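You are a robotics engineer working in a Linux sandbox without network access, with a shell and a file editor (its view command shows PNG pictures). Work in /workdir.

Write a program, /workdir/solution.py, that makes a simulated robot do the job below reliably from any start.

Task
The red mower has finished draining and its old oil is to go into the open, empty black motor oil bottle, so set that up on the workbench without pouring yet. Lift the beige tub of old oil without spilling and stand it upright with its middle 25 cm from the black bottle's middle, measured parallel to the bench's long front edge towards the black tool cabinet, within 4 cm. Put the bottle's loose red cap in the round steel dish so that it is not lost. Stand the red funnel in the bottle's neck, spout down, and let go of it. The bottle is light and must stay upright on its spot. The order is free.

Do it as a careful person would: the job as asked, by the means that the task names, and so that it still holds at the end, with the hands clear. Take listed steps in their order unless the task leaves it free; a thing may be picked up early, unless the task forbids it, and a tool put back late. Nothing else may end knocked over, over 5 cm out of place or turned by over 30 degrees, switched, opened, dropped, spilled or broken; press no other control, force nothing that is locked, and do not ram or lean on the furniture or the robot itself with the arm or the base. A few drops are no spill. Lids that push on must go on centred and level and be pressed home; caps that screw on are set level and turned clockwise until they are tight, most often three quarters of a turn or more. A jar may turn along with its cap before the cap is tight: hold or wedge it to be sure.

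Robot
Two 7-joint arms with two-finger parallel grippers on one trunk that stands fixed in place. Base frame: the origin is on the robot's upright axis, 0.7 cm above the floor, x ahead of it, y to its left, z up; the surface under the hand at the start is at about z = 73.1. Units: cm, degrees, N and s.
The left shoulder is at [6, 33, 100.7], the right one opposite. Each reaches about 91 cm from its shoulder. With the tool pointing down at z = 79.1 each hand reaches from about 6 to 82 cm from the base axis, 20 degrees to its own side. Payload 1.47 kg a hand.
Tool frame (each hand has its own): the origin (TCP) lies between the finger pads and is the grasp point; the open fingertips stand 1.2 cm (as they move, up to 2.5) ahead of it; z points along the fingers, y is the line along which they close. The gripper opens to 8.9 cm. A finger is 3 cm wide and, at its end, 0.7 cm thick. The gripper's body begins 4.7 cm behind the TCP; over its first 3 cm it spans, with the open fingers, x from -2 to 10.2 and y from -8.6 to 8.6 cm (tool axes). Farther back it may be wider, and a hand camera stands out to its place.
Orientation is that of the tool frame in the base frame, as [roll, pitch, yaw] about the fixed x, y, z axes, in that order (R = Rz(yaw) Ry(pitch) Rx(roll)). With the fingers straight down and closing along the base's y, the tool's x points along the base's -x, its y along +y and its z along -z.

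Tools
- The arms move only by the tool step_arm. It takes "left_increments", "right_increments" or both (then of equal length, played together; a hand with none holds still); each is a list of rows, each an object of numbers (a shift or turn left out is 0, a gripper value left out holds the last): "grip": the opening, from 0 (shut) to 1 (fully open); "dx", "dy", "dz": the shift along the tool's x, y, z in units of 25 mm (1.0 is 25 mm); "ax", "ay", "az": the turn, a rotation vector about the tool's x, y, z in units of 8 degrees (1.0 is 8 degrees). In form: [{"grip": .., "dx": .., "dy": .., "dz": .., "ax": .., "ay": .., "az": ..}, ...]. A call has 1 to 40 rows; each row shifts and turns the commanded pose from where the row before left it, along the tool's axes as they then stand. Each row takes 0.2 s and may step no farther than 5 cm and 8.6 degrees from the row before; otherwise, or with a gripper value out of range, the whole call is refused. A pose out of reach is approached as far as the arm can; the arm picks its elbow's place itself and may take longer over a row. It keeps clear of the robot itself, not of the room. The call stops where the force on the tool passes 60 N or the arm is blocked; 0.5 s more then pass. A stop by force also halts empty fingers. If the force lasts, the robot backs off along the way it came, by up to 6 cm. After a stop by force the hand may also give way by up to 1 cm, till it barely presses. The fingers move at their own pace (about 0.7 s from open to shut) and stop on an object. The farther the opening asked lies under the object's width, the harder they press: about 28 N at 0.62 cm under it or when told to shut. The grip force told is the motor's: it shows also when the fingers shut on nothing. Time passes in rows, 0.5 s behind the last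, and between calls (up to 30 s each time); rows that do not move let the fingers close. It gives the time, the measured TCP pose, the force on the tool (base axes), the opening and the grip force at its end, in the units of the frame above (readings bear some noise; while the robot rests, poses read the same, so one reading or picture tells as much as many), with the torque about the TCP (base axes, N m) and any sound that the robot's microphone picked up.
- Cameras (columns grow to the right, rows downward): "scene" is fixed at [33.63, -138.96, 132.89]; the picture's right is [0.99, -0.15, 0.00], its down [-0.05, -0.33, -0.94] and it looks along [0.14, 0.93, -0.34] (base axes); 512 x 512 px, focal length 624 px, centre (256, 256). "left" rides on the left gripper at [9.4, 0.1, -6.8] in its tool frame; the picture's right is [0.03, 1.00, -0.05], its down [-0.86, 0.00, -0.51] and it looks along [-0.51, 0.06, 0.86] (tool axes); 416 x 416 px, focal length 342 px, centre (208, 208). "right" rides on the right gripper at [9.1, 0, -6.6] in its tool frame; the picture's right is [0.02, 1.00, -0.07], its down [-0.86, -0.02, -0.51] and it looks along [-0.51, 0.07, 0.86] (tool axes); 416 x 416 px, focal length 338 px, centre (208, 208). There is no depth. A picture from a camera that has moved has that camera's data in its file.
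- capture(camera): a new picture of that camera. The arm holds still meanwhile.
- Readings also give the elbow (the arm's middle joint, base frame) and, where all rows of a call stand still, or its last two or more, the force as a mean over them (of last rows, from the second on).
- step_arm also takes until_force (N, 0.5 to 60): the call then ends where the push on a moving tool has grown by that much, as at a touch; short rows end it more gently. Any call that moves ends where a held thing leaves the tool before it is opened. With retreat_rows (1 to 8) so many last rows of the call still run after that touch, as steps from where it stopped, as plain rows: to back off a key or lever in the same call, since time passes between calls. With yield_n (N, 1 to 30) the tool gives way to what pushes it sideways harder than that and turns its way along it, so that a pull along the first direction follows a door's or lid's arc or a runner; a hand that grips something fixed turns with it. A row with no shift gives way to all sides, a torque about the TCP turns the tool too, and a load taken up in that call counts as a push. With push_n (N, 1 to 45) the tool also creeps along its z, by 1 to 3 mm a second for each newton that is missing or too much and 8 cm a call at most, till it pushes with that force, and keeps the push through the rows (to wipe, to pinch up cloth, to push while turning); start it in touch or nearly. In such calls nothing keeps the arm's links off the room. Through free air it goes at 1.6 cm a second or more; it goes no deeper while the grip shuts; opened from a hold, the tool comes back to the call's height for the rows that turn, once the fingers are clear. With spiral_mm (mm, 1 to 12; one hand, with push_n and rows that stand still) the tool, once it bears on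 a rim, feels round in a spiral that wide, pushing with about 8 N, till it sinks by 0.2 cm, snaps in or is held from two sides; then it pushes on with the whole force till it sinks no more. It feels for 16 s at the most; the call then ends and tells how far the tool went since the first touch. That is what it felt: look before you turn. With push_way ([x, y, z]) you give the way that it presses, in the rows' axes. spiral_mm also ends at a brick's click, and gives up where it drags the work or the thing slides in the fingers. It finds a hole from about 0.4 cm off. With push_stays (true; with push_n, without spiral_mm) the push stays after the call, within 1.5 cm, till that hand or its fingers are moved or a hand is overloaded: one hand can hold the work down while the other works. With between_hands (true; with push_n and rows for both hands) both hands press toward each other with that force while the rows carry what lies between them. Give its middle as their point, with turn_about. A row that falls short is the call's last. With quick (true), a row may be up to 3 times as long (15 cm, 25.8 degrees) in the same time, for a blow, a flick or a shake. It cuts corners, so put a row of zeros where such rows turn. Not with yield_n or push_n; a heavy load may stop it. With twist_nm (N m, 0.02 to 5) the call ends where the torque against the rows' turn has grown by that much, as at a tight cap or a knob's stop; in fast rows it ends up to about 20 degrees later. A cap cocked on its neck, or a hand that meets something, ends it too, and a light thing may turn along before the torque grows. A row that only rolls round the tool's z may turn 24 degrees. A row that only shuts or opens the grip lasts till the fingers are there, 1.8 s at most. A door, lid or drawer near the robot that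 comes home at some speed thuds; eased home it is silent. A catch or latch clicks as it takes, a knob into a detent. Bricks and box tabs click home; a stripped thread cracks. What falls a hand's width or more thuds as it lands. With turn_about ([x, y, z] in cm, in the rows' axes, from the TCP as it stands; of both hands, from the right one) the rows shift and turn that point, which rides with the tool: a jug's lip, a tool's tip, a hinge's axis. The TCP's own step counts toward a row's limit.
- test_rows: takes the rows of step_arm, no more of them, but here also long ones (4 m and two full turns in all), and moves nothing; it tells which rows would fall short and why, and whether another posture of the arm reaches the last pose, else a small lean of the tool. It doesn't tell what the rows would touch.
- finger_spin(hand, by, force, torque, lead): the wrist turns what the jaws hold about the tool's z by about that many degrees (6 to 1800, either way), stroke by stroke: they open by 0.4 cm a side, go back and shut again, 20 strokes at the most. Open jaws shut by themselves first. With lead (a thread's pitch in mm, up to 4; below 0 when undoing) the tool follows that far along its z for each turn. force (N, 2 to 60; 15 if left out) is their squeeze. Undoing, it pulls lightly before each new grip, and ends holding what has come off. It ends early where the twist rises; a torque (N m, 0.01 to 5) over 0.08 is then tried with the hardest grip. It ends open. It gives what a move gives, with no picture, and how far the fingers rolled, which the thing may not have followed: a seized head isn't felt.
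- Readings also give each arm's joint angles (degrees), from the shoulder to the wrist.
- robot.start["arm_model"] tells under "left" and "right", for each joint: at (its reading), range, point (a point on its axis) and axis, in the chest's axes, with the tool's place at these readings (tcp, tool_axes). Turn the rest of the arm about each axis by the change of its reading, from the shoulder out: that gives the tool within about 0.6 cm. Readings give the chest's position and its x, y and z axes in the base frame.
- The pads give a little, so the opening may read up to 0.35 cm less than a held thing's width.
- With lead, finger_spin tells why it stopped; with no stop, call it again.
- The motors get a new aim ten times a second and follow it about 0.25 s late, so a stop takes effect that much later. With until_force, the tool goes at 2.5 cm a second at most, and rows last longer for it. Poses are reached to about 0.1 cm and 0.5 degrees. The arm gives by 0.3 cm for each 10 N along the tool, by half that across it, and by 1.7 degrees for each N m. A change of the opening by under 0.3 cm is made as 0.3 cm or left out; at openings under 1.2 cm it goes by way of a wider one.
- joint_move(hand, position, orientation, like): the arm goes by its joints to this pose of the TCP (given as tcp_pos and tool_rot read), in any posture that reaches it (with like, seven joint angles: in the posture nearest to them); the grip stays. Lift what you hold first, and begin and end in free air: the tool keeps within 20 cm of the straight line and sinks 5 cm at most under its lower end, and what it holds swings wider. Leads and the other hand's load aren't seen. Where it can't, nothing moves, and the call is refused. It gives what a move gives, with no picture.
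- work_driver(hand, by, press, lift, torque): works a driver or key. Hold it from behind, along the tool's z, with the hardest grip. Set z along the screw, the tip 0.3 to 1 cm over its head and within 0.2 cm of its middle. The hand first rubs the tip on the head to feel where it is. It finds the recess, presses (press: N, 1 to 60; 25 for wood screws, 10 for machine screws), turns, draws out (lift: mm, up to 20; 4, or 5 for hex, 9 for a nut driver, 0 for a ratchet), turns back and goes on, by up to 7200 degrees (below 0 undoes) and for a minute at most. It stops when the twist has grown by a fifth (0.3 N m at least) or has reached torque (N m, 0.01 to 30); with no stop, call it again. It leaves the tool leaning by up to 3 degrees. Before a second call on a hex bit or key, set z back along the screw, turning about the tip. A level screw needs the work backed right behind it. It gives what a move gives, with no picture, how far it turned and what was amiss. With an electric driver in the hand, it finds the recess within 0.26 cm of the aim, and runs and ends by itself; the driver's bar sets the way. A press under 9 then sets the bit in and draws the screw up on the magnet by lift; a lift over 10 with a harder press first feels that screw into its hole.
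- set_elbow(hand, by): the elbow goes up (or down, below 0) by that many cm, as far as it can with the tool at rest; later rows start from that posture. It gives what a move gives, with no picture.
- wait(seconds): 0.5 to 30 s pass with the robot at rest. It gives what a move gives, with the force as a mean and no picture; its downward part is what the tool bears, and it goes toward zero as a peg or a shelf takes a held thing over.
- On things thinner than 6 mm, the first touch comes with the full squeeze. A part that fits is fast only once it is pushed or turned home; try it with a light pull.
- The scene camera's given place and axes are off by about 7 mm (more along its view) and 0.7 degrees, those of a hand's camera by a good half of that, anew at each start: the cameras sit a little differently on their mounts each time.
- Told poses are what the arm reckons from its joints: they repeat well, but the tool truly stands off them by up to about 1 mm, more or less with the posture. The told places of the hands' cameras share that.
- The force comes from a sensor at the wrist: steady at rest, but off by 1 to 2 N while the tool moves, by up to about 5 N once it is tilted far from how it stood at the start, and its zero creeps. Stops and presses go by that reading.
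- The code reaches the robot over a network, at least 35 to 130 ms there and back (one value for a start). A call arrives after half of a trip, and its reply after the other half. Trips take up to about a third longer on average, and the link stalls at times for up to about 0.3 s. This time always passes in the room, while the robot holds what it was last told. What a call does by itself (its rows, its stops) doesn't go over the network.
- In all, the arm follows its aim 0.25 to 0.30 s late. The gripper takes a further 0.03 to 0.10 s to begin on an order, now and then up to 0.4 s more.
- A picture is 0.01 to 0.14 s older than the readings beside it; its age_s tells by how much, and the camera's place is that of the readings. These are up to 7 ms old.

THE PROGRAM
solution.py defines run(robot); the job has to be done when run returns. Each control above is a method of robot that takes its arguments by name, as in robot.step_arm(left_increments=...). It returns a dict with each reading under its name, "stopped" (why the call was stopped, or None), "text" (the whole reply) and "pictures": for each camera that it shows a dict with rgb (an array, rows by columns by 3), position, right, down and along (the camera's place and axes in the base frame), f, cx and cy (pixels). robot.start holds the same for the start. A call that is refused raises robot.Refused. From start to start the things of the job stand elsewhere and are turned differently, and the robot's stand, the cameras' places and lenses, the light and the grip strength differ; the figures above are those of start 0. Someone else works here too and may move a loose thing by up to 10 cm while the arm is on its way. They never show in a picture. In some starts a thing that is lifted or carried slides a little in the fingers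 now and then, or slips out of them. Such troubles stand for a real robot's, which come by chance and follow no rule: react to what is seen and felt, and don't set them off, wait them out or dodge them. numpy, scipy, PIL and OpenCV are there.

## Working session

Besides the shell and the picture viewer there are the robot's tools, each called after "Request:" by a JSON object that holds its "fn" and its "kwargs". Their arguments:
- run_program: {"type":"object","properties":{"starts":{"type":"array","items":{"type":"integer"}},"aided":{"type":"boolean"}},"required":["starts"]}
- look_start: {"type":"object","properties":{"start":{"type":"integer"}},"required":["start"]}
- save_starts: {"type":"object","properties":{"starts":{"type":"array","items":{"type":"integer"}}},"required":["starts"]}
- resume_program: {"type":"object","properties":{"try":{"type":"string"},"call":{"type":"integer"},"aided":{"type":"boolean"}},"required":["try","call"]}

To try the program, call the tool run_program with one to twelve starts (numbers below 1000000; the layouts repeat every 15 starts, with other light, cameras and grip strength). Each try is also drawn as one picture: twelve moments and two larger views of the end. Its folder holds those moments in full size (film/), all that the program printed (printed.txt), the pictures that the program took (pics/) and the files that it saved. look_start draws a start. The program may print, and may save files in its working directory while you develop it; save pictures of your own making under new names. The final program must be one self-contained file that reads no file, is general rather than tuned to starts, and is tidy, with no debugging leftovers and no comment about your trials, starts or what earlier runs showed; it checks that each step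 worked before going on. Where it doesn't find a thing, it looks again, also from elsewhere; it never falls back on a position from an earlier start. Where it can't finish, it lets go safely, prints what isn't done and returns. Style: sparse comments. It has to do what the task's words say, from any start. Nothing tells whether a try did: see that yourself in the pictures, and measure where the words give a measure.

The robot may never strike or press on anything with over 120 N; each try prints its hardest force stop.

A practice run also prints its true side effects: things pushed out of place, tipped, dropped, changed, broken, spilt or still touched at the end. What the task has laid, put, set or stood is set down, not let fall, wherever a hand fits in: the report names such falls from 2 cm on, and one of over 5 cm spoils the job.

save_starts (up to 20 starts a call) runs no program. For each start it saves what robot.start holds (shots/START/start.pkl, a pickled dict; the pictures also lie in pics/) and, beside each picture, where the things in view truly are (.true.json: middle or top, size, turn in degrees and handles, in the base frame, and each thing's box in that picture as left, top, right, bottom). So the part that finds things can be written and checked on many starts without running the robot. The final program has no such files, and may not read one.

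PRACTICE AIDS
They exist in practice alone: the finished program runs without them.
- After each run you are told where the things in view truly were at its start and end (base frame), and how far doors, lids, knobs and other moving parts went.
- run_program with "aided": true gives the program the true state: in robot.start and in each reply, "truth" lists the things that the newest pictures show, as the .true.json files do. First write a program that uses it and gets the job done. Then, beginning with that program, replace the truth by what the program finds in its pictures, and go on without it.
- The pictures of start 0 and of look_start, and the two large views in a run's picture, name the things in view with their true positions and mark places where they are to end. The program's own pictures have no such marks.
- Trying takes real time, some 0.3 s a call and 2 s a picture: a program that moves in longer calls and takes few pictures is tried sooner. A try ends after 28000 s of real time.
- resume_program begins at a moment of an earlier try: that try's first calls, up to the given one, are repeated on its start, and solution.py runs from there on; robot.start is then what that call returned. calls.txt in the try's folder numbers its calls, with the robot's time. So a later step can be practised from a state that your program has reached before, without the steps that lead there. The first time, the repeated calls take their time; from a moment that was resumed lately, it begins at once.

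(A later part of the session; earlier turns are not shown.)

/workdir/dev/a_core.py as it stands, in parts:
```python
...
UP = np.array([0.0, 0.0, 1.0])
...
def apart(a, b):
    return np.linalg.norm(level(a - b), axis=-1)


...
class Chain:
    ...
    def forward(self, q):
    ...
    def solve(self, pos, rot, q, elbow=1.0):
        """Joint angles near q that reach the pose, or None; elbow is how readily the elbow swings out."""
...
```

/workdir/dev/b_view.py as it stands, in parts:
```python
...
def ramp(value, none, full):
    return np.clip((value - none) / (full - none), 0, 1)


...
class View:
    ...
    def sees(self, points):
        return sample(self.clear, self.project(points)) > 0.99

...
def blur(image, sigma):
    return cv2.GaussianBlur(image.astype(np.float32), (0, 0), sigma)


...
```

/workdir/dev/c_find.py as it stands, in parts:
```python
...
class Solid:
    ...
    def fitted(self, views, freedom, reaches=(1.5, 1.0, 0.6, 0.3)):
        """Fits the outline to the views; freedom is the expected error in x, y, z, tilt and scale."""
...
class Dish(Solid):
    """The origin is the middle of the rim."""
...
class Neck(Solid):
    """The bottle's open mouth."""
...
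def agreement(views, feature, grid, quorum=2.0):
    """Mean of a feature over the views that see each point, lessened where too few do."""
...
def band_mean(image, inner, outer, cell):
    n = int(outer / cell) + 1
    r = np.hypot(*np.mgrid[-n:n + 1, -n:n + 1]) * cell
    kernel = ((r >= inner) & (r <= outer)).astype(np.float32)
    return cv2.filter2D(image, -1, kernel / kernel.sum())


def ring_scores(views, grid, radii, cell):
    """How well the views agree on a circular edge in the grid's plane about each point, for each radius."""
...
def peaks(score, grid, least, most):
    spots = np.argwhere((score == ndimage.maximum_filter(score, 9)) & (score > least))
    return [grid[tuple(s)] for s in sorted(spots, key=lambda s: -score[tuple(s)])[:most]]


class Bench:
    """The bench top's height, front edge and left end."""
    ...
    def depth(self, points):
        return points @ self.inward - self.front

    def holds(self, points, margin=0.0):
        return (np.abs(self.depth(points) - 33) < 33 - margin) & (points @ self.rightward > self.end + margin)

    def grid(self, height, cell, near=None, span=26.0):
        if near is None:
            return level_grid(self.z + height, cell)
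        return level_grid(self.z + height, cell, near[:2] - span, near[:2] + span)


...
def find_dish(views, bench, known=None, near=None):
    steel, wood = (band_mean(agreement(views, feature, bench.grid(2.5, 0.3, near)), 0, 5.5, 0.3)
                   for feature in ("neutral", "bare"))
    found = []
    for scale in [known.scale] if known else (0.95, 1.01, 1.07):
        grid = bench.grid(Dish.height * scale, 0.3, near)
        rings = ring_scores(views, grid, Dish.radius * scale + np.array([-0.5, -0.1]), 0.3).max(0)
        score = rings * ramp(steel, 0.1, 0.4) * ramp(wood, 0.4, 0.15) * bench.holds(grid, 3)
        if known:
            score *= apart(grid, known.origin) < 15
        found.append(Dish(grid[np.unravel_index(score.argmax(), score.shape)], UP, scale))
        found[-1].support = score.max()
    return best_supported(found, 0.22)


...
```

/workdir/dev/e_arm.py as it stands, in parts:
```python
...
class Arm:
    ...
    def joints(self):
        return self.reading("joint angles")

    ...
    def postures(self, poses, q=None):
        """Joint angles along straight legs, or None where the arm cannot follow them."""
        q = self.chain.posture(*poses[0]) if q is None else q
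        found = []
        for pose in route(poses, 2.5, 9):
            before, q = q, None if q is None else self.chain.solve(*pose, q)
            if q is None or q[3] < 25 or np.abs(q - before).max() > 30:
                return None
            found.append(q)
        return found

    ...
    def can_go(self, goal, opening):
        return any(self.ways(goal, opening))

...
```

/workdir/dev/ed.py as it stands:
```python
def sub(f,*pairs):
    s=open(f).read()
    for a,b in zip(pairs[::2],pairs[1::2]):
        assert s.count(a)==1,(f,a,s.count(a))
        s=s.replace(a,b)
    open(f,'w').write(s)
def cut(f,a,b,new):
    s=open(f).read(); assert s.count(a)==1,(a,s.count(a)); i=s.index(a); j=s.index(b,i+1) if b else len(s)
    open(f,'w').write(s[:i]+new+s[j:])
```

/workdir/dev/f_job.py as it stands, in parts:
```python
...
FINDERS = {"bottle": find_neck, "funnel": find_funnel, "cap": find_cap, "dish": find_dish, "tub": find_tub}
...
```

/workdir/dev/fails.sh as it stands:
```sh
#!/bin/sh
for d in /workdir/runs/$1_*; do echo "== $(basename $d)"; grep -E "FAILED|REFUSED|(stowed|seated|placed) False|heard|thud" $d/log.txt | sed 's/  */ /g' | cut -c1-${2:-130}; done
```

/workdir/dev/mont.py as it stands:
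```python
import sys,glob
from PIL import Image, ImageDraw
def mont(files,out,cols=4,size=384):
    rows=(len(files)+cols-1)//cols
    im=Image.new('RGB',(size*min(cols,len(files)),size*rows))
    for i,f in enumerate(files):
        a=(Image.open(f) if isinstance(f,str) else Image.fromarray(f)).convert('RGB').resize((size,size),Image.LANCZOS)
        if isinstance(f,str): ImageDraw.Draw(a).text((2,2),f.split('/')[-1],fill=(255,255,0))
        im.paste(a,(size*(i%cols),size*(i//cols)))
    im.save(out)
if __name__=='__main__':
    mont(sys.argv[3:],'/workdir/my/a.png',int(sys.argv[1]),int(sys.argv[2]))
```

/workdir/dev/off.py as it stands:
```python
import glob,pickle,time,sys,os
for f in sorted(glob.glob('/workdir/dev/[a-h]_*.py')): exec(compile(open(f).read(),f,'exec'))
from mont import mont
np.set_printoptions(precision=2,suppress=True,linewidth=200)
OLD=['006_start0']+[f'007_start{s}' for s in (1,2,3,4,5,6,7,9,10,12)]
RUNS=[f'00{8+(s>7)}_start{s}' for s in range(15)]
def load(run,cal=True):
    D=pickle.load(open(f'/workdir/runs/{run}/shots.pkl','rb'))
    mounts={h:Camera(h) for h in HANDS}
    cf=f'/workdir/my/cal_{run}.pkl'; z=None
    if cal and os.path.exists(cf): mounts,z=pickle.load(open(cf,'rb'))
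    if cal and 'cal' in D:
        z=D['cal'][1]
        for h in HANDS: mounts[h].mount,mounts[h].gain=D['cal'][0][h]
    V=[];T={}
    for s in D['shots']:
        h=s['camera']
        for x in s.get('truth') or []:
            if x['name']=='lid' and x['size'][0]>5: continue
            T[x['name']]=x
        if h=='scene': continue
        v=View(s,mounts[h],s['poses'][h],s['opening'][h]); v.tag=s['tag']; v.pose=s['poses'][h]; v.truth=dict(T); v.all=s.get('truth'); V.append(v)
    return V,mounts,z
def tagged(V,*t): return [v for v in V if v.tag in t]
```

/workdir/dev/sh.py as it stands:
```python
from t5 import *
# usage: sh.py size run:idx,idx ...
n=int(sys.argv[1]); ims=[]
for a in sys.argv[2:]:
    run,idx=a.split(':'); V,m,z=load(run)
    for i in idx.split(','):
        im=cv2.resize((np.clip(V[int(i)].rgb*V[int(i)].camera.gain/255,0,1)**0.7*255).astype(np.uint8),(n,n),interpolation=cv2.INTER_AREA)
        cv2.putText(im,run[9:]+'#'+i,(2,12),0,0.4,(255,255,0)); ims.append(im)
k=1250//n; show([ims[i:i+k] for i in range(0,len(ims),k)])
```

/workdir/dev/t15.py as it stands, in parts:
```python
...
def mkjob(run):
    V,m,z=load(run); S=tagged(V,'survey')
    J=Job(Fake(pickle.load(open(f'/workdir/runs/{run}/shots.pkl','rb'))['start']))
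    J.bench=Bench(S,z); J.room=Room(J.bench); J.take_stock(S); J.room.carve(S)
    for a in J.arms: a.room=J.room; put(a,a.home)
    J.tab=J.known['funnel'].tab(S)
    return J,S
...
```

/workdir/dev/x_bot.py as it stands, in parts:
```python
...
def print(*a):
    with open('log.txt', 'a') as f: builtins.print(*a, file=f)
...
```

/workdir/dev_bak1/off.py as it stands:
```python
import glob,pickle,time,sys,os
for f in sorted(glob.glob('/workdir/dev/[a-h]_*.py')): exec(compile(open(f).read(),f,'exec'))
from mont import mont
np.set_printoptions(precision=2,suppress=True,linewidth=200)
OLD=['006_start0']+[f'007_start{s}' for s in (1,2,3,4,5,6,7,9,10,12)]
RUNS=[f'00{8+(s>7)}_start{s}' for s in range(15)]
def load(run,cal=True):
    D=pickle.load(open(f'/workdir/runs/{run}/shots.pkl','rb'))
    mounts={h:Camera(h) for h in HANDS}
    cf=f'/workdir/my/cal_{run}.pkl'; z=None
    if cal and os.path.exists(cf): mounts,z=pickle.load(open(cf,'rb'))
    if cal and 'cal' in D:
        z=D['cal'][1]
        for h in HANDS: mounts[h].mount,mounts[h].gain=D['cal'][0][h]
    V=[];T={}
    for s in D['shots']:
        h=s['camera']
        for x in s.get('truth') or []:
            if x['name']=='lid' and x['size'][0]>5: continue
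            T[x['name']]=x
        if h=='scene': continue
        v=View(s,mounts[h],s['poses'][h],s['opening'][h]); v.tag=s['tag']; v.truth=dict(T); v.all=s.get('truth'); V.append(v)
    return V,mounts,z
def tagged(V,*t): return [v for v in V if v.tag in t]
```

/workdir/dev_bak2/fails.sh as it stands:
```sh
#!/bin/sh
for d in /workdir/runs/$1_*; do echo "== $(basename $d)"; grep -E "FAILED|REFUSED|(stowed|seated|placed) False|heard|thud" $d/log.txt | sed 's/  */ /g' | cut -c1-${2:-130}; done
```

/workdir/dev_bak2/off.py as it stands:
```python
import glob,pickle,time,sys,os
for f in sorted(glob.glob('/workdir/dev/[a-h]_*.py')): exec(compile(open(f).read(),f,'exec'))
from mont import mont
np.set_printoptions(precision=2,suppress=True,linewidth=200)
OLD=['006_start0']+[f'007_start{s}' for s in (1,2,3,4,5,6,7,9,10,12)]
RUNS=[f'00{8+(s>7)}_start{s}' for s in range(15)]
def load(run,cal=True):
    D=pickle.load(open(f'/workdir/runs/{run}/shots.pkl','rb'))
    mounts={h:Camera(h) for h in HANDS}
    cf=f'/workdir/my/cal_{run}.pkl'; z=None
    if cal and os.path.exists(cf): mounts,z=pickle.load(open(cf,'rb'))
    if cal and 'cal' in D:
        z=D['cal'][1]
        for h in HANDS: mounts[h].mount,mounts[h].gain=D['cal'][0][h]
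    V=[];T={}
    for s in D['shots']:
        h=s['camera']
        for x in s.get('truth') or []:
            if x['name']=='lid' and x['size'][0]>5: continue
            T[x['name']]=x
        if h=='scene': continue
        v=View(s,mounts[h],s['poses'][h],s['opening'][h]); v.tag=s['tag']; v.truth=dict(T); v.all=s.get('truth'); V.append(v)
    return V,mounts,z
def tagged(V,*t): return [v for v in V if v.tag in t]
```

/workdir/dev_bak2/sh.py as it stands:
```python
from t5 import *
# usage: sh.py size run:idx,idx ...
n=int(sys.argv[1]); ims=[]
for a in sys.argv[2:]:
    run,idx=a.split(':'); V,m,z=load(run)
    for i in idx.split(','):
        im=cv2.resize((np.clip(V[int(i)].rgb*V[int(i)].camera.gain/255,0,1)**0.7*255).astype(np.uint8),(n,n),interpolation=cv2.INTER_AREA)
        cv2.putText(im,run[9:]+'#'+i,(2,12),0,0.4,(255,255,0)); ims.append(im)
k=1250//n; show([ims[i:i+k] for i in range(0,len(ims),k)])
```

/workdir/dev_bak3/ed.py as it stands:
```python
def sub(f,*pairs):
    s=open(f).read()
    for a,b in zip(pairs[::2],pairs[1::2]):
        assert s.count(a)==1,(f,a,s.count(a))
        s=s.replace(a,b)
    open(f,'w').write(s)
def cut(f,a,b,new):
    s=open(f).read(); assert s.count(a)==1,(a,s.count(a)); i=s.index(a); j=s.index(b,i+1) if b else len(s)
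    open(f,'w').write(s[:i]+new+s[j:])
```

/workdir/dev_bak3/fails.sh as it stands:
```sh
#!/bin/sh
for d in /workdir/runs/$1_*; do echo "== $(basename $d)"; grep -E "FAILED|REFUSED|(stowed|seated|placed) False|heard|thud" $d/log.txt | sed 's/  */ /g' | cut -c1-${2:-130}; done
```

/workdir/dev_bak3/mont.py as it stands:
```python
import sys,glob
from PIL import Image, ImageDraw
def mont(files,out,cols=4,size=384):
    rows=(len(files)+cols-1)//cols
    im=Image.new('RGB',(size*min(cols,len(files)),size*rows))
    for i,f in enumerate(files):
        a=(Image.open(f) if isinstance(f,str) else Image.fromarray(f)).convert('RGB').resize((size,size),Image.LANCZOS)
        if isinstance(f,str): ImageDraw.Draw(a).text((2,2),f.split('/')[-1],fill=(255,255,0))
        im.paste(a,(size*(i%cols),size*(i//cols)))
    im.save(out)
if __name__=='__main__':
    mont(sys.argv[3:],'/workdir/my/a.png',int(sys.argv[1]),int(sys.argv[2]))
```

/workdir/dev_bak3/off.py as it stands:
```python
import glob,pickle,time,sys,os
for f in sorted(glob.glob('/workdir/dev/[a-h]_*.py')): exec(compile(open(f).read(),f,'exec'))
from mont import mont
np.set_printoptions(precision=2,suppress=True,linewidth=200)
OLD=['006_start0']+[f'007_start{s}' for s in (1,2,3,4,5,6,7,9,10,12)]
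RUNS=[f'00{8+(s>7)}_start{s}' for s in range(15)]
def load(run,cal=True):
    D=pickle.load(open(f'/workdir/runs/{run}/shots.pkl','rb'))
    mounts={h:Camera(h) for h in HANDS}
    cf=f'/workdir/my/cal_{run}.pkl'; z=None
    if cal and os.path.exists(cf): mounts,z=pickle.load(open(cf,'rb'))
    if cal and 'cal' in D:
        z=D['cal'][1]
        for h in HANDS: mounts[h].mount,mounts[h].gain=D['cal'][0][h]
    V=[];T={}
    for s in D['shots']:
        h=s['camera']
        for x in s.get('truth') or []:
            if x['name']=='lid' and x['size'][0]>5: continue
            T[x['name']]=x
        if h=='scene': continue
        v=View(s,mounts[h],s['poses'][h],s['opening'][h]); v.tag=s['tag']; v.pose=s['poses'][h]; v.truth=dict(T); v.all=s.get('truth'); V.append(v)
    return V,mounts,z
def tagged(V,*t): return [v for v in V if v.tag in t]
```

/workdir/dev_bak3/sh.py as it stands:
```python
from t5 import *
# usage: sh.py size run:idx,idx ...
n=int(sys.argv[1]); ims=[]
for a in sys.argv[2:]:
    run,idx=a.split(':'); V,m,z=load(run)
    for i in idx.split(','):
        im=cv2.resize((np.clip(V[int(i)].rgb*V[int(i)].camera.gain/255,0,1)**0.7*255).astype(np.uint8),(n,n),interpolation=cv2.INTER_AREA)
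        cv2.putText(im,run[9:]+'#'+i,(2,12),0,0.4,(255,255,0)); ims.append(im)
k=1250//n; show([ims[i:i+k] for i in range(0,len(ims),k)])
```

```bash
cd /workdir; sh dev/fails.sh 032; grep -E "Dish" runs/032_start204/log.txt | cut -c1-200 | head; cd dev; python3 sh.py 250 032_start204:0,1,2,3,4,5,6,7,8,9,10,11,12,13; cp ../my/a.png ../my/a204.png; python3 sh.py 250 032_start210:0,1,2,3,4,5,6,7,8,9,10,11,12,13
```

```text
== 032_start204
 39 68.6 FAILED pick there is no room to handle the cap
 39 68.6 < cap_stowed False 0.0s 
 49 93.6 FAILED pick there is no room to handle the cap
 49 93.6 < cap_stowed False 0.0s 
 59 118.7 FAILED pick there is no room to handle the cap
 59 118.7 < cap_stowed False 0.0s 
 69 142.4 FAILED pick there is no room to handle the cap
 69 142.4 < cap_stowed False 0.0s 
 79 165.7 FAILED pick there is no room to handle the cap
 79 165.7 < cap_stowed False 0.0s 
 89 189.2 FAILED pick there is no room to handle the cap
 89 189.2 < cap_stowed False 0.0s 
165 338.6 < cap_stowed False 0.0s 
200 397.9 FAILED pick there is no room to handle the cap
200 397.9 < cap_stowed False 0.0s 
210 421.7 FAILED pick there is no room to handle the cap
210 421.7 < cap_stowed False 0.0s 
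220 445.8 FAILED pick there is no room to handle the cap
220 445.8 < cap_stowed False 0.0s 
230 470.0 FAILED pick there is no room to handle the cap
230 470.0 < cap_stowed False 0.0s 
240 495.6 FAILED pick there is no room to handle the cap
240 495.6 < cap_stowed False 0.0s 
250 521.6 FAILED pick there is no room to handle the cap
250 521.6 < cap_stowed False 0.0s 
== 032_start210
 37 58.5 FAILED pick there is no room to handle the cap
 37 58.5 < cap_stowed False 0.0s 
 46 84.0 FAILED pick there is no room to handle the cap
 46 84.0 < cap_stowed False 0.0s 
 54 106.6 FAILED pick there is no room to handle the cap
 54 106.6 < cap_stowed False 0.0s 
 63 132.1 FAILED pick there is no room to handle the cap
 63 132.1 < cap_stowed False 0.0s 
 74 167.3 FAILED pick there is no room to handle the cap
 74 167.3 < cap_stowed False 0.0s 
 83 192.6 FAILED pick there is no room to handle the cap
 83 192.6 < cap_stowed False 0.0s 
166 339.4 < cap_stowed False 0.0s 
200 395.4 FAILED locate the dish was not found
200 395.4 < cap_stowed False 0.0s 
233 452.8 FAILED locate the dish was not found
233 452.8 < cap_stowed False 0.0s 
266 510.2 FAILED locate the dish was not found
266 510.2 < cap_stowed False 0.0s 
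299 565.4 FAILED locate the dish was not found
299 565.4 < cap_stowed False 0.0s 
332 625.1 FAILED locate the dish was not found
332 625.1 < cap_stowed False 0.0s 
365 680.2 FAILED locate the dish was not found
365 680.2 < cap_stowed False 0.0s 
 29  41.4    < note Dish([69.8 -8.4 78.5] [0. 0. 1.] k1.07 s0.54) 0.0s ('TRUE', [36.9, 2.9, 76.3], 0)
 34  58.2      < note Dish([69.6 -8.6 78.5] [0. 0. 1.] k1.07 s0.62) 0.0s ('TRUE', [36.9, 2.9, 76.3], 0)
 45  88.8      < note Dish([69.7 -8.5 78.5] [0. 0. 1.] k1.07 s0.57) 0.0s ('TRUE', [36.9, 2.9, 76.3], 0)
 55 113.3      < note Dish([69.5 -8.4 78.5] [0. 0. 1.] k1.07 s0.58) 0.0s ('TRUE', [36.9, 2.9, 76.3], 0)
 65 137.8      < note Dish([69.6 -8.6 78.5] [0. 0. 1.] k1.07 s0.57) 0.0s ('TRUE', [36.9, 2.9, 76.3], 0)
 75 161.1      < note Dish([69.4 -8.5 78.5] [0. 0. 1.] k1.07 s0.58) 0.0s ('TRUE', [36.9, 2.9, 76.3], 0)
 85 184.7      < note Dish([69.5 -8.4 78.5] [0. 0. 1.] k1.07 s0.57) 0.0s ('TRUE', [36.9, 2.9, 76.3], 0)
196 392.7      < note Dish([ 55.7 -14.1  78.5] [0. 0. 1.] k1.07 s0.36) 0.0s ('TRUE', [36.9, 2.9, 76.3], 0)
205 414.4      < note Dish([ 54.  -14.   78.5] [0. 0. 1.] k1.07 s0.60) 0.0s ('TRUE', [36.9, 2.9, 76.3], 0)
215 437.4      < note Dish([ 54.1 -13.9  78.5] [0. 0. 1.] k1.07 s0.61) 0.0s ('TRUE', [36.9, 2.9, 76.3], 0)
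```

View /workdir/my/a204.png

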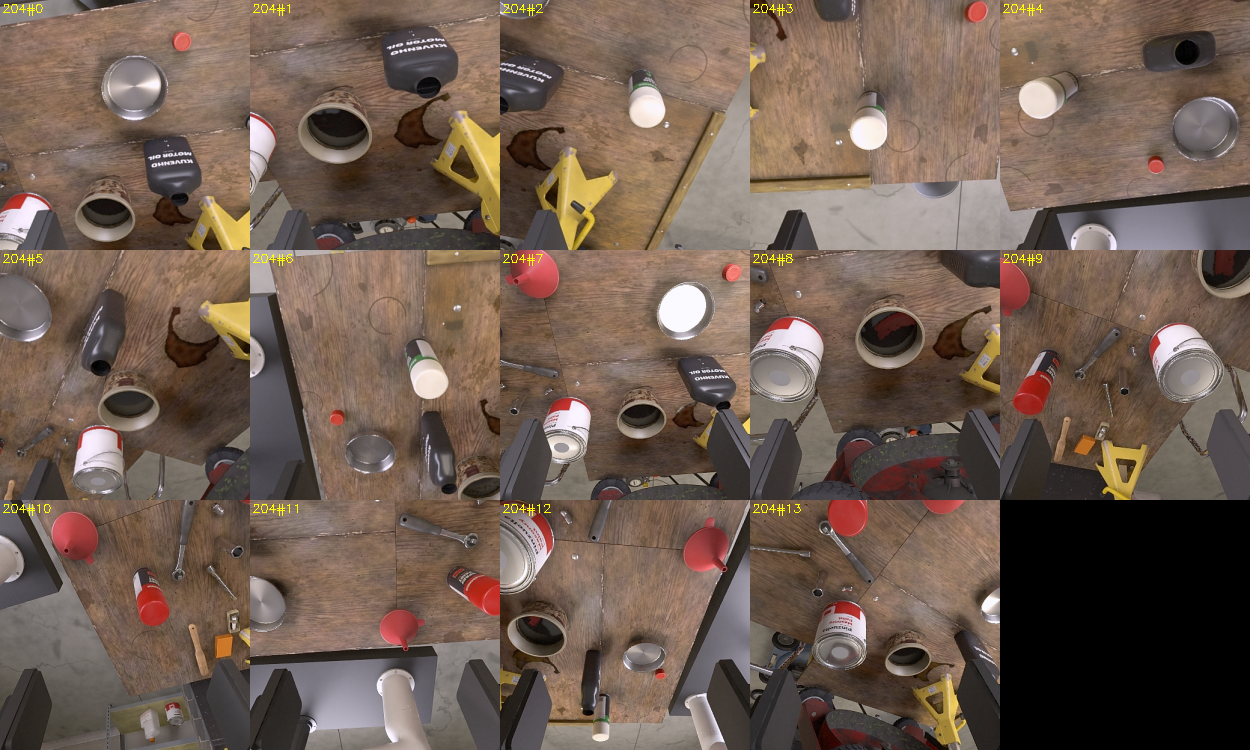

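View /workdir/my/a.png

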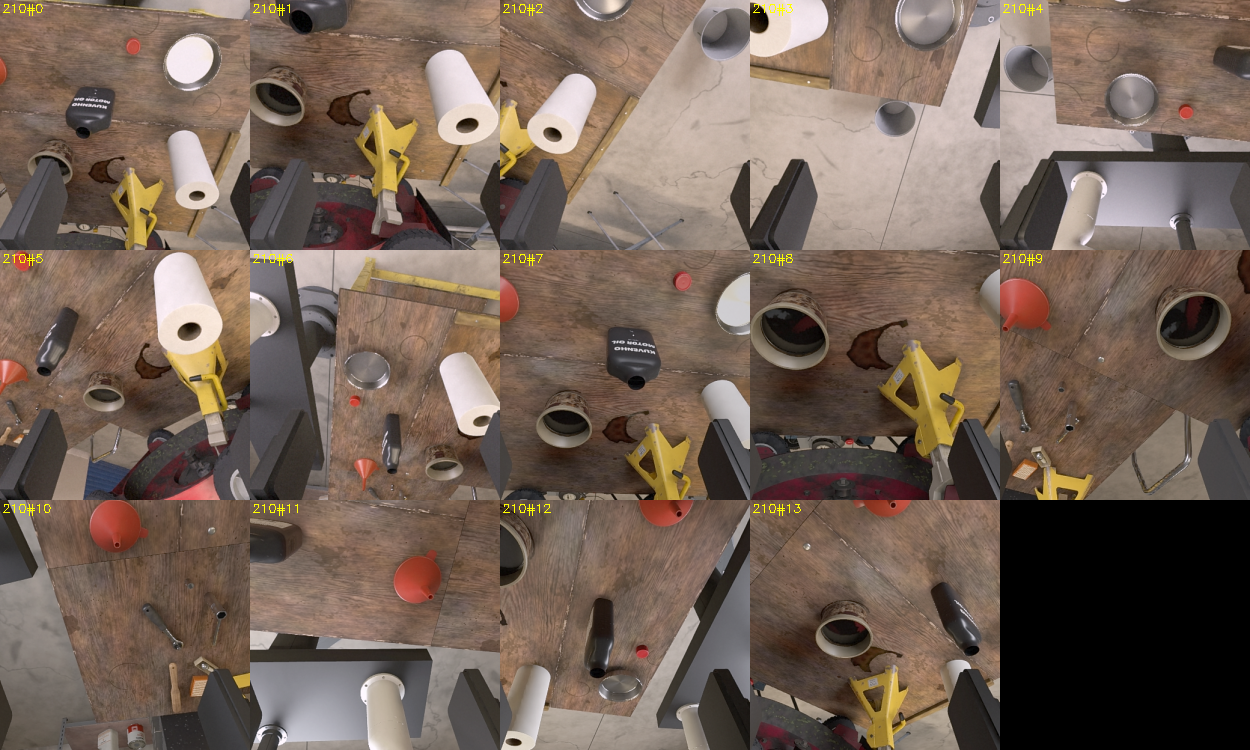

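```bash
cd /workdir; grep -E "Dish" runs/032_start210/log.txt | cut -c1-200 | head -3; grep -E "note Tub" runs/032_start210/log.txt | head -1; nproc; cd dev; cat > t35.py <<'E'
from off import *
from multiprocessing import Pool
def one(run):
    try: V,m,z=load(run)
    except Exception as e: return None
    if z is None: return None
    S=tagged(V,'survey')[:14]
    if len(S)<14 or 'steel parts dish' not in S[-1].truth: return None
    bench=Bench(S,z); T=S[-1].truth
    d=np.array(T['steel parts dish']['centre']); t=np.array(T['plastic tub']['centre'])
    g0=bench.grid(2.5,0.3)
    steel,wood,dark,dim=(band_mean(agreement(S,f,g0),0,5.5,0.3) for f in ('neutral','bare','dark','dim'))
    for v in S: v.vd=ramp(v.shade,0.6,0.35).astype(np.float32)
    vd=band_mean(agreement(S,'vd',g0),0,5.5,0.3)
    R=np.max([ring_scores(S,bench.grid(Dish.height*s,0.3),Dish.radius*s+np.array([-.5,-.1]),0.3).max(0) for s in (0.95,1.01,1.07)],0)
    sc=R*ramp(steel,.1,.4)*ramp(wood,.4,.15)*bench.holds(g0,3)
    out=[run]
    for nm,mask in (('dish',apart(g0,d)<2),('tub',apart(g0,t)<8),('else',(apart(g0,d)>4)&(apart(g0,t)>8))):
        i=np.unravel_index((sc*mask+1e-3*R*mask).argmax(),sc.shape)
        out.append('| %s %.2f R%.2f n%.2f b%.2f dk%.2f dim%.2f vd%.2f'%(nm,sc[i],R[i],steel[i],wood[i],dark[i],dim[i],vd[i]))
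    return ' '.join(out)
if __name__=='__main__':
    runs=[r for r in sorted(os.listdir('../runs')) if os.path.exists(f'../runs/{r}/shots.pkl') and r>='012']
    seen={}
    for r in runs: seen[r[4:]]=r
    with Pool(4) as p:
        res=[x for x in p.map(one,sorted(seen.values())) if x]
    open('../my/dish.txt','w').write('\n'.join(res))
    import re
    A=np.array([[float(x) for x in re.findall(r'(?:dish |tub |else |R|n|b|dk|dim|vd)(-?\d\.\d\d)',l)] for l in res]).reshape(len(res),3,-1)
    print(len(res))
    for k,nm in enumerate(('dish','tub','else')):
        print(nm); print(np.percentile(A[:,k],[0,10,50,90,100],axis=0))
E
time python3 t35.py
```

```text
 29  40.5    < note Dish([ 72.2  -26.4   77.29] [0. 0. 1.] k1.01 s0.54) 0.0s ('TRUE', [37.7, 17.9, 75.2], 0)
 33  54.0      < note Dish([ 72.   -26.    77.29] [0. 0. 1.] k1.01 s0.64) 0.0s ('TRUE', [37.7, 17.9, 75.2], 0)
 42  78.8      < note Dish([ 72.1  -26.2   77.29] [0. 0. 1.] k1.01 s0.68) 0.0s ('TRUE', [37.7, 17.9, 75.2], 0)
 29  40.5    < note Tub([ 71.4  -26.13  81.88] [ 0. -0.  1.] k1.01 s0.88) 0.0s ('TRUE', [71.4, -25.9, 77.5], 0)
2
79
dish
[[0.42 0.42 0.41 0.   0.   0.   0.  ]
 [0.47 0.47 0.74 0.   0.02 0.02 0.  ]
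 [0.51 0.51 0.89 0.   0.07 0.06 0.  ]
 [0.55 0.55 0.97 0.01 0.15 0.12 0.  ]
 [0.59 0.59 1.   0.03 0.31 0.18 0.  ]]
tub
[[0.   0.39 0.09 0.02 0.55 0.74 0.59]
 [0.08 0.44 0.15 0.03 0.62 0.77 0.64]
 [0.26 0.51 0.26 0.07 0.68 0.8  0.67]
 [0.44 0.54 0.34 0.11 0.73 0.84 0.72]
 [0.54 0.56 0.43 0.15 0.8  0.85 0.76]]
else
[[0.11 0.11 0.34 0.   0.   0.   0.  ]
 [0.14 0.14 0.49 0.   0.   0.01 0.  ]
 [0.2  0.2  0.81 0.03 0.1  0.1  0.01]
 [0.24 0.24 0.94 0.12 0.63 0.81 0.45]
 [0.27 0.27 0.97 0.16 0.68 0.88 0.57]]
real	1m3.230s
user	1m43.421s
sys	0m19.545s
```

```bash
cd /workdir/dev; cat > /tmp/e.py <<'E'
from ed import *
sub('c_find.py','''    steel, wood = (band_mean(agreement(views, feature, bench.grid(2.5, 0.3, near)), 0, 5.5, 0.3)
                   for feature in ("neutral", "bare"))
''','''    grey, wood, oil = (band_mean(agreement(views, feature, bench.grid(2.5, 0.3, near)), 0, 5.5, 0.3)
                       for feature in ("neutral", "bare", "dim"))
    steel = ramp(grey, 0.05, 0.35) * ramp(wood, 0.4, 0.15) * ramp(oil, 0.7, 0.45)
''','''rings * ramp(steel, 0.1, 0.4) * ramp(wood, 0.4, 0.15) * bench''','''rings * steel * bench''')
E
PYTHONPATH=. python3 /tmp/e.py
cat > t36.py <<'E'
import off
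from off import *
from multiprocessing import Pool
N=dict(funnel="funnel", cap="lid", tub="plastic tub", dish="steel parts dish", bottle="motor oil bottle")
def one(run):
    try: V,m,z=load(run)
    except Exception as e: return None
    if z is None: return None
    S=tagged(V,'survey')[:14]
    if len(S)<14 or 'steel parts dish' not in S[-1].truth: return None
    bench=Bench(S,z); T=S[-1].truth
    out={}
    holds=bench.holds
    for n,f in FINDERS.items():
        c=np.array(T[N[n]]['centre'])
        bench.holds=holds
        L=[]
        old=off.best_supported
        def spy(things,least):
            things=list(things); L[:]=things
            return old(things,least)
        off.best_supported=spy
        a=f(S,bench)
        # hide the true one
        bench.holds=lambda p,m=0.0: holds(p,m)&(apart(p,c)>(4 if n=='cap' else 11))
        b=f(S,bench); b=max(L,key=lambda t:t.support,default=None)
        off.best_supported=old
        near=b and min(T.values(),key=lambda x:apart(np.array(x['centre']),b.middle))['name']
        out[n]=(a.support if a else 0,apart(a.middle,c) if a else 99,b.support if b else 0,near)
    return run,out
if __name__=='__main__':
    runs=[r for r in sorted(os.listdir('../runs')) if os.path.exists(f'../runs/{r}/shots.pkl') and r>=(sys.argv[1] if sys.argv[1:] else '012')]
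    seen={}
    for r in runs: seen[r[4:]]=r
    with Pool(2) as p:
        res=[x for x in p.map(one,sorted(seen.values())) if x]
    pickle.dump(res,open('../my/margins.pkl','wb'))
    for n in FINDERS:
        A=np.array([o[n][:3] for r,o in res]); print(n,len(A)); print(np.percentile(A,[0,10,50,90,100],axis=0).T)
        for i in np.argsort(A[:,0]-A[:,2])[:4]: print('   ',res[i][0],A[i],res[i][1][n][3])
E
time python3 t36.py
```

```text
multiprocessing.pool.RemoteTraceback: 
"""
Traceback (most recent call last):
  File "/workdir/dev/t36.py", line 28, in one
    near=b and min(T.values(),key=lambda x:apart(np.array(x['centre']),b.middle))['name']
               ~~~^^^^^^^^^^^^^^^^^^^^^^^^^^^^^^^^^^^^^^^^^^^^^^^^^^^^^^^^^^^^^^^
  File "/workdir/dev/t36.py", line 28, in <lambda>
    near=b and min(T.values(),key=lambda x:apart(np.array(x['centre']),b.middle))['name']
                                                          ~^^^^^^^^^^
KeyError: 'centre'
"""

The above exception was the direct cause of the following exception:

Traceback (most recent call last):
  File "/workdir/dev/t36.py", line 36, in <module>
    res=[x for x in p.map(one,sorted(seen.values())) if x]
                    ~~~~~^^^^^^^^^^^^^^^^^^^^^^^^^^^
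KeyError: 'centre'

real	0m8.493s
user	0m12.306s
sys	0m1.290s
```

```bash
cd /workdir/dev; sed -i "s/min(T.values(),key/min([x for x in T.values() if 'centre' in x],key/" t36.py; time python3 t36.py
```

```text
bottle 79
[[0.73 0.8  0.91 0.99 1.  ]
 [0.01 0.03 0.08 0.14 0.26]
 [0.   0.   0.   0.4  0.81]]
    029_start167 [0.85 0.06 0.81] lid
    022_start126 [0.88 0.09 0.75] red mower front right wheel
    022_start129 [0.95 0.02 0.73] red mower front right wheel
    030_start155 [1.   0.02 0.67] red mower front right wheel
funnel 79
[[0.8  0.87 0.9  0.93 0.95]
 [0.82 0.87 0.98 1.08 1.2 ]
 [0.   0.   0.   0.24 0.31]]
    021_start114 [0.88 1.11 0.31] spray can
    032_start204 [0.9  0.87 0.29] spray can
    013_start9 [0.89 1.01 0.27] spray can
    024_start136 [0.86 1.   0.24] paint can
cap 79
[[0.92 0.96 0.98 1.   1.  ]
 [0.   0.04 0.08 0.14 0.18]
 [0.   0.13 0.23 0.38 0.59]]
    021_start121 [1.   0.08 0.59] paint can
    030_start151 [0.94 0.06 0.54] paint can
    012_start1 [1.   0.04 0.57] paint can
    024_start148 [1.   0.11 0.54] red mower front right wheel
dish 79
[[0.42 0.47 0.51 0.55 0.59]
 [0.1  0.14 0.28 0.45 0.61]
 [0.   0.05 0.19 0.24 0.27]]
    014_start103 [0.42 0.54 0.24] red mower front right wheel
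    021_start115 [0.45 0.22 0.27] funnel
    029_start145 [0.45 0.22 0.26] funnel
    024_start130 [0.45 0.22 0.26] funnel
tub 79
[[0.75 0.8  0.87 0.91 0.93]
 [0.01 0.03 0.1  0.23 0.33]
 [0.   0.   0.   0.23 0.54]]
    014_start106 [0.88 0.2  0.54] paint can
    014_start109 [0.8  0.33 0.42] paint can
    030_start161 [0.78 0.19 0.39] paint can
    030_start154 [0.85 0.11 0.38] paint can
real	2m44.268s
user	4m50.740s
sys	0m27.674s
```

```bash
cd /workdir; for r in 204 210; do echo == $r; cat runs/031_start$r/printed.txt | cut -c1-200 | tail -8; wc -l runs/031_start$r/calls.txt; tail -12 runs/031_start$r/calls.txt | cut -c1-260; done
```

```text
== 204
solution.py:651: RuntimeWarning: invalid value encountered in divide
  field /= np.maximum(count, min(3, len(views)))
Not done: the cap is not in the dish: the dish was not found
Not done: the funnel does not stand in the bottle: the bottle was not found
Not done: the tub does not stand at its place: the tub was not found
177 runs/031_start204/calls.txt
166 338.8 s step_arm
167 340.0 s step_arm
168 343.4 s step_arm
169 343.4 s capture
170 345.8 s step_arm
171 347.0 s step_arm
172 348.4 s step_arm
173 352.4 s step_arm
174 354.5 s step_arm
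175 354.6 s capture
176 357.8 s step_arm
177 357.8 s capture
== 210
solution.py:651: RuntimeWarning: invalid value encountered in divide
  field /= np.maximum(count, min(3, len(views)))
Not done: the cap is not in the dish: the dish was not found
Not done: the funnel does not stand in the bottle: the bottle was not found
Not done: the tub does not stand at its place: the tub was not found
172 runs/031_start210/calls.txt
161 355.3 s step_arm
162 357.1 s step_arm
163 359.6 s step_arm
164 360.8 s step_arm
165 360.9 s capture
166 362.6 s joint_move
167 362.7 s capture
168 366.1 s step_arm
169 366.2 s capture
170 369.2 s step_arm
171 372.0 s joint_move
172 372.1 s capture
```

```bash
cd /workdir/dev; cat > t37.py <<'E'
import off
from off import *
from multiprocessing import Pool
def cands(views,bench):
    grid = bench.grid(0, 0.5, None)
    body = np.min([band_mean(agreement(views, feature, grid + UP * h), 0, r, 0.5)
                   for feature, h, r in (("dim", 3, 2.5), ("black", 15, 2.5), ("black", 18.5, 1.5))], axis=0)
    heights = np.arange(18.8, 23.6, 0.3)
    freedom = (0.5, 0.5, 0.5, 0, 0.01)
    found = []
    B=blur(body, 2) * bench.holds(grid, 2)
    for spot in peaks(B, grid, 0.2, 4):
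        seeing = [v for v in views if v.sees(spot + UP * Neck.height)]
        best = (0.0, None)
        for height in heights if seeing else ():
            patch = bench.grid(height, 0.15, spot, 7)
            dark = ramp(band_mean(agreement(seeing, "grey", patch, 0.5), 0, 1.1, 0.15), 45, 10)
            score = ring_scores(seeing, patch, [Neck.radius * height / Neck.height], 0.15)[0] * dark
            if score.max() > best[0]:
                best = score.max(), Neck(patch[np.unravel_index(score.argmax(), score.shape)], UP, height / Neck.height)
        if best[0] > 0.1:
            f=best[1].fitted(seeing, freedom, (0.5, 0.3, 0.2))
            b=B[np.unravel_index(apart(grid,spot).argmin(),B.shape)]
            b2=B[np.unravel_index(apart(grid,f.origin).argmin(),B.shape)]
            found.append((f,[f.support,best[0],b,b2,sum(bool(v.sees(f.origin)) for v in seeing),bench.depth(f.origin),apart(f.origin,spot)]))
    return found
def one(run):
    V,m,z=load(run)
    S=tagged(V,'survey')[:14]
    bench=Bench(S,z); T=S[-1].truth
    c=np.array(T['motor oil bottle']['centre'])
    return [(run,apart(f.origin,c)<1,f.origin,x) for f,x in cands(S,bench)]
if __name__=='__main__':
    runs=[r for r,o in pickle.load(open('../my/margins.pkl','rb'))]
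    with Pool(2) as p: res=sum(p.map(one,runs),[])
    print('support ring body body@ nsee depth off')
    print(np.percentile([x for r,t,o,x in res if t],[0,10,50,90,100],axis=0))
    for r,t,o,x in sorted([r for r in res if not r[1]],key=lambda r:-r[3][0])[:14]: print(r,o,np.array(x))
E
time python3 t37.py
```

```text
support ring body body@ nsee depth off
[[ 0.73  0.52  0.52  0.5   4.   17.42  0.12]
 [ 0.81  0.59  0.62  0.59  4.   21.12  0.64]
 [ 0.91  0.77  0.68  0.65  6.   30.74  1.29]
 [ 0.99  0.83  0.74  0.72  7.   43.    2.34]
 [ 1.    0.86  0.77  0.75  8.   49.12  2.94]]
029_start167 [20.76  5.   96.83] [ 0.81  0.21  0.24  0.    0.   -2.26  4.27]
022_start126 [ 78.55 -38.16  96.57] [ 0.75  0.25  0.22  0.07  1.   52.93  5.52]
022_start129 [ 74.57 -40.79  96.25] [ 0.73  0.37  0.25  0.14  1.   53.88  3.5 ]
030_start155 [ 79.36 -40.08  93.93] [ 0.67  0.37  0.24  0.17  1.   55.17  1.82]
022_start129 [ 77.05 -40.37  94.46] [ 0.58  0.35  0.31  0.23  1.   56.36  6.96]
013_start9 [ 77.88 -41.19  93.84] [ 0.56  0.15  0.23  0.21  1.   57.17  6.11]
021_start122 [ 20.79   1.94 101.17] [ 0.46  0.1   0.26  0.    1.   -2.12  4.69]
024_start139 [26.43 33.07 93.97] [0.44 0.23 0.29 0.23 1.   5.92 4.01]
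030_start155 [26.27 31.71 93.85] [0.44 0.19 0.24 0.08 1.   6.55 5.35]
013_start8 [27.91 34.95 96.81] [0.42 0.17 0.36 0.16 1.   6.41 4.9 ]
022_start125 [26.07 31.87 93.74] [0.4  0.24 0.32 0.17 1.   5.83 3.57]
014_start109 [26.46 33.35 94.37] [0.38 0.24 0.31 0.22 1.   5.55 4.18]
012_start6 [ 94.38 -30.67  99.04] [ 0.35  0.15  0.23  0.    1.   69.46  7.44]
029_start145 [ 70.54 -16.88  94.71] [ 0.34  0.17  0.2   0.11  3.   36.99  2.26]
real	0m30.377s
user	0m55.031s
sys	0m3.592s
```

```bash
cd /workdir/dev; cat > /tmp/e.py <<'E'
from ed import *
sub('c_find.py','''        if best[0] > 0.1:
            found.append(best[1].fitted(seeing, freedom, (0.5, 0.3, 0.2)))
''','''        if best[0] > 0.15:
            found.append(best[1].fitted(seeing, freedom, (0.5, 0.3, 0.2)))
            found[-1].support *= ramp(best[0], -0.2, 0.5)
''')
E
PYTHONPATH=. python3 /tmp/e.py
cat > t38.py <<'E'
from off import *
import re
from multiprocessing import Pool
N=dict(funnel="funnel", cap="lid", tub="plastic tub", dish="steel parts dish", bottle="motor oil bottle")
K=dict(Funnel='funnel',Cap='cap',Tub='tub',Dish='dish',Neck='bottle')
def one(run):
    V,m,z=load(run); S=tagged(V,'survey')[:14]; bench=Bench(S,z)
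    known={}; cur=None; looks=[]; out=[]
    for l in open(f'../runs/{run}/log.txt'):
        k=re.search(r'> locate (\w+)',l)
        if k: cur=k[1]; looks=[]
        if '> cap_stowed' in l: cur='dish'; looks=[]
        k=re.search(r'look . #(\d+)',l)
        if k: looks.append(int(k[1]))
        k=re.search(r'note (\w+)\(\[(.*?)\] \[(.*?)\] k([\d.]+) s([\d.]+)',l)
        if k:
            n=K[k[1]]; t=eval(k[1])(np.array(k[2].split(),float),np.array(k[3].split(),float),float(k[4]))
            if cur==n and n in known and n in sys.argv[1].split(',') and len(looks)>=2:
                f=FINDERS[n]([V[i] for i in looks[:2]],bench,known[n],known[n].middle)
                out.append((n,run,looks,float(k[5]),f.support if f else 0,apart(f.origin,t.origin) if f else 99))
            known[n]=t; cur=None
    return out
if __name__=='__main__':
    runs=[r for r,o in pickle.load(open('../my/margins.pkl','rb')) if r>='020']
    with Pool(2) as p: res=sum(p.map(one,runs),[])
    for n in sys.argv[1].split(','):
        R=[r for r in res if r[0]==n and not (n=='dish' and r[1]>='032')]; print(n,len(R)); print(np.percentile([r[3:] for r in R],[0,2,10,50,90,100],axis=0).T)
        for r in sorted(R,key=lambda r:r[4])[:6]: print(r[1:3],np.array(r[3:]))
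E
time python3 t38.py bottle,dish
```

```text
bottle 63
[[0.73 0.77 0.79 1.   1.   1.  ]
 [0.73 0.77 0.79 1.   1.   1.  ]
 [0.   0.   0.   0.   0.01 0.01]]
('029_start167', [39, 40]) [0.73 0.73 0.01]
('022_start127', [22, 23]) [0.77 0.77 0.  ]
('021_start118', [22, 23]) [0.78 0.78 0.  ]
('024_start142', [22, 23]) [0.78 0.78 0.  ]
('029_start153', [22, 23]) [0.78 0.78 0.01]
('030_start161', [22, 23]) [0.78 0.78 0.  ]
dish 164
[[0.35 0.39 0.43 0.51 0.56 0.59]
 [0.38 0.4  0.43 0.51 0.56 0.59]
 [0.   0.   0.   0.   0.   0.3 ]]
('029_start145', [14, 15]) [0.38 0.38 0.  ]
('021_start115', [14, 15]) [0.38 0.38 0.  ]
('030_start154', [14, 15]) [0.39 0.39 0.  ]
('030_start162', [14, 15]) [0.4 0.4 0. ]
('024_start130', [14, 15]) [0.4 0.4 0. ]
('024_start139', [14, 15]) [0.4 0.4 0. ]
real	0m16.149s
user	0m26.034s
sys	0m4.251s
```

```bash
cd /workdir; cat > solution.py <<'E'
import pickle
def run(robot):
    pickle.dump(robot.start, open("state.pkl", "wb"))
    for k, v in robot.start.items():
        if k.startswith(("left_t", "right_t", "left_j", "right_j", "left_o", "right_o")):
            print(k, v)
E
```

```text
(no output)
```

Request:
{"fn": "resume_program", "kwargs": {"try": "031_start204", "call": 177}}

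```text
start 204: the program ran to its end; ended at 358 s after 0 calls; force stops 0; side effects: none; picture: runs/033_start204/film.png
truly, at the start (base frame, cm): funnel middle [27.2, -34.8, 80.4], turned -79.0 degrees; motor oil bottle middle [54.2, 9.2, 85.2], turned -89.0 degrees; jack stand middle [83.7, 24.4, 86.2], turned -109.0 degrees; lid middle [28.3, 14.0, 75.3], turned -87.0 degrees; steel parts dish middle [36.9, 2.9, 76.3], turned 25.0 degrees; plastic tub middle [69.3, -8.5, 78.8], turned -104.0 degrees; workbench top top [54.6, -21.9, 74.3], turned -89.0 degrees; lid middle [40.8, -49.5, 91.1], turned 131.0 degrees
truly, at the end (base frame, cm): funnel middle [46.8, -2.3, 78.1], turned -61.0 degrees; motor oil bottle middle [54.4, 9.6, 85.2], turned -89.0 degrees; jack stand middle [83.7, 24.4, 86.2], turned -109.0 degrees; lid middle [28.3, 14.0, 75.3], turned -87.0 degrees; steel parts dish middle [36.9, 2.9, 76.3], turned 25.0 degrees; plastic tub middle [69.3, -8.5, 78.8], turned -104.0 degrees; workbench top top [54.6, -21.9, 74.3], turned -89.0 degrees; lid middle [40.8, -49.5, 91.1], turned 131.0 degrees; red mower rear right wheel middle [83.1, 30.8, 115.9], turned to 0.0 degrees (shut 0.0, open 360.0); spray can middle [40.8, -49.5, 83.0], turned 131.0 degrees; jack stand post middle [83.5, 24.4, 96.5], slid to 2.54 (shut 0.0, open 12.9); lid middle [49.7, 32.4, 89.2], turned -96.0 degrees; red mower front right wheel middle [84.4, -21.7, 115.9], turned to 0.0 degrees (shut 0.0, open 360.0)
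truly, parts that move: red mower rear right wheel turns from 0 (shut) to 360 (open) degrees: 0 at the start, 0 to 0 on the way, 0 at the end; red mower front right wheel turns from 0 (shut) to 360 (open) degrees: 0 at the start, 0 to 0 on the way, 0 at the end; jack stand post slides from 0 (shut) to 129 (open) mm: 25.4 at the start, 25.4 to 25.4 on the way, 25.4 at the end; jack stand release lever turns from 0 (shut) to 48 (open) degrees: -0 at the start, -0 to -0 on the way, -0 at the end; red mower oil drain boss slides from 0 (shut) to 0 (open) mm: 0 at the start, 0 to 0 on the way, 0 at the end; red mower crankshaft hub turns from 0 (shut) to 360 (open) degrees: -0 at the start, -0 to -0 on the way, -0 at the end
left_tcp_pos [56.41, 10.49, 126.58]
left_tool_rot [180.0, -18.0, 29.9]
left_opening 8.88
left_joint angles [26.9, 31.4, 16.6, 24.9, -28.5, 115.4, 56.1]
right_tcp_pos [39.99, -45.97, 123.96]
right_tool_rot [-179.8, 5.2, -141.6]
right_opening 3.01
right_joint angles [-28.4, -15.2, 3.1, 87.4, 5.6, 105.3, 117.8]
```

Request:
{"fn": "resume_program", "kwargs": {"try": "031_start210", "call": 172}}

```text
start 210: the program ran to its end; ended at 372 s after 0 calls; force stops 0; side effects: none; picture: runs/034_start210/film.png
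truly, at the start (base frame, cm): funnel middle [39.3, -40.2, 79.2], turned -25.0 degrees; motor oil bottle middle [47.8, -8.6, 84.0], turned -96.0 degrees; jack stand middle [90.0, 3.4, 85.0], turned -116.0 degrees; lid middle [33.5, 2.7, 74.2], turned -97.0 degrees; steel parts dish middle [37.7, 17.9, 75.2], turned 158.0 degrees; plastic tub middle [71.4, -25.9, 77.5], turned -112.0 degrees; workbench top top [55.2, -38.5, 73.1], turned -96.0 degrees
truly, at the end (base frame, cm): funnel middle [48.7, -8.7, 95.2], turned -6.0 degrees; motor oil bottle middle [47.8, -8.6, 84.0], turned -96.0 degrees; jack stand middle [90.0, 3.4, 85.0], turned -116.0 degrees; lid middle [33.5, 2.7, 74.2], turned -97.0 degrees; steel parts dish middle [37.7, 17.9, 75.2], turned 158.0 degrees; plastic tub middle [45.1, -33.2, 77.5], turned -108.0 degrees; workbench top top [55.2, -38.5, 73.1], turned -96.0 degrees; jack stand post middle [89.8, 3.5, 95.2], slid to 2.53 (shut 0.0, open 12.8); jack stand release lever middle [87.8, 6.9, 90.1], turned to -0.0 degrees (shut 0.0, open 48.0); kitchen roll middle [66.2, 19.2, 84.5], turned -117.0 degrees; red mower rear right wheel middle [90.2, 9.9, 114.6], turned to -0.0 degrees (shut 0.0, open 360.0); red mower front right wheel middle [84.7, -42.1, 114.6], turned to -0.0 degrees (shut 0.0, open 360.0); red mower hub bolt middle [101.8, -17.7, 96.1], turned -96.0 degrees; red mower crankshaft hub middle [102.9, -17.8, 97.1], turned to 0.0 degrees (shut 0.0, open 360.0)
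truly, parts that move: red mower rear right wheel turns from 0 (shut) to 360 (open) degrees: -0 at the start, -0 to -0 on the way, -0 at the end; red mower front right wheel turns from 0 (shut) to 360 (open) degrees: -0 at the start, -0 to -0 on the way, -0 at the end; jack stand post slides from 0 (shut) to 128 (open) mm: 25.3 at the start, 25.3 to 25.3 on the way, 25.3 at the end; jack stand release lever turns from 0 (shut) to 48 (open) degrees: -0 at the start, -0 to -0 on the way, -0 at the end; red mower crankshaft hub turns from 0 (shut) to 360 (open) degrees: 0 at the start, 0 to 0 on the way, 0 at the end
left_tcp_pos [63.16, -10.59, 103.38]
left_tool_rot [180.0, 12.1, 120.0]
left_opening 8.87
left_joint angles [35.2, 56.2, 1.8, 24.0, 3.4, 88.7, 156.4]
right_tcp_pos [40.15, -45.89, 123.91]
right_tool_rot [179.8, 4.9, -141.9]
right_opening 8.87
right_joint angles [-34.8, -14.8, 8.2, 86.8, 6.9, 105.9, 117.1]
```

```bash
cd /workdir/dev; cat > /tmp/e.py <<'E'
from ed import *
sub('e_arm.py','''            if q is None or q[3] < 25 or np.abs(q - before).max() > 30:
''','''            if q is None or q[3] < min(25, before[3] - 0.5) or np.abs(q - before).max() > 30:
''')
E
PYTHONPATH=. python3 /tmp/e.py
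cat > t39.py <<'E'
from t15 import *
for run,st in (('032_start204','033_start204'),('032_start210','034_start210')):
    J,S=mkjob(run); a=J.arms[0]; a.link.state=pickle.load(open(f'../runs/{st}/state.pkl','rb'))
    print(run,a.joints,a.chain.solve(*a.pose,a.joints),a.can_go(a.home,8.9),a.chain.low,a.chain.high)
    q=a.joints.copy(); out=[]
    for e in range(0,50,4):
        q[3]=e; out.append(np.linalg.norm(a.chain.forward(q)[2][5]-a.chain.forward(q)[2][1]))
    print(np.array(out))
E
python3 t39.py
```

```text
032_start204 [ 26.9  31.4  16.6  24.9 -28.5 115.4  56.1] [ 26.9  31.4  16.6  24.9 -28.5 115.4  56.1] True [-173. -114. -173.   -1. -173.  -93. -173.] [173. 116. 173. 179. 173. 176. 173.]
[63.6  64.01 64.34 64.59 64.77 64.86 64.88 64.82 64.68 64.46 64.17 63.79 63.34]
032_start210 [ 35.2  56.2   1.8  24.    3.4  88.7 156.4] [ 35.27  56.15   1.79  24.19   3.38  88.61 156.36] True [-173. -114. -173.   -1. -173.  -93. -173.] [173. 116. 173. 179. 173. 176. 173.]
[63.59 64.   64.33 64.58 64.75 64.85 64.87 64.81 64.67 64.45 64.16 63.78 63.33]
```

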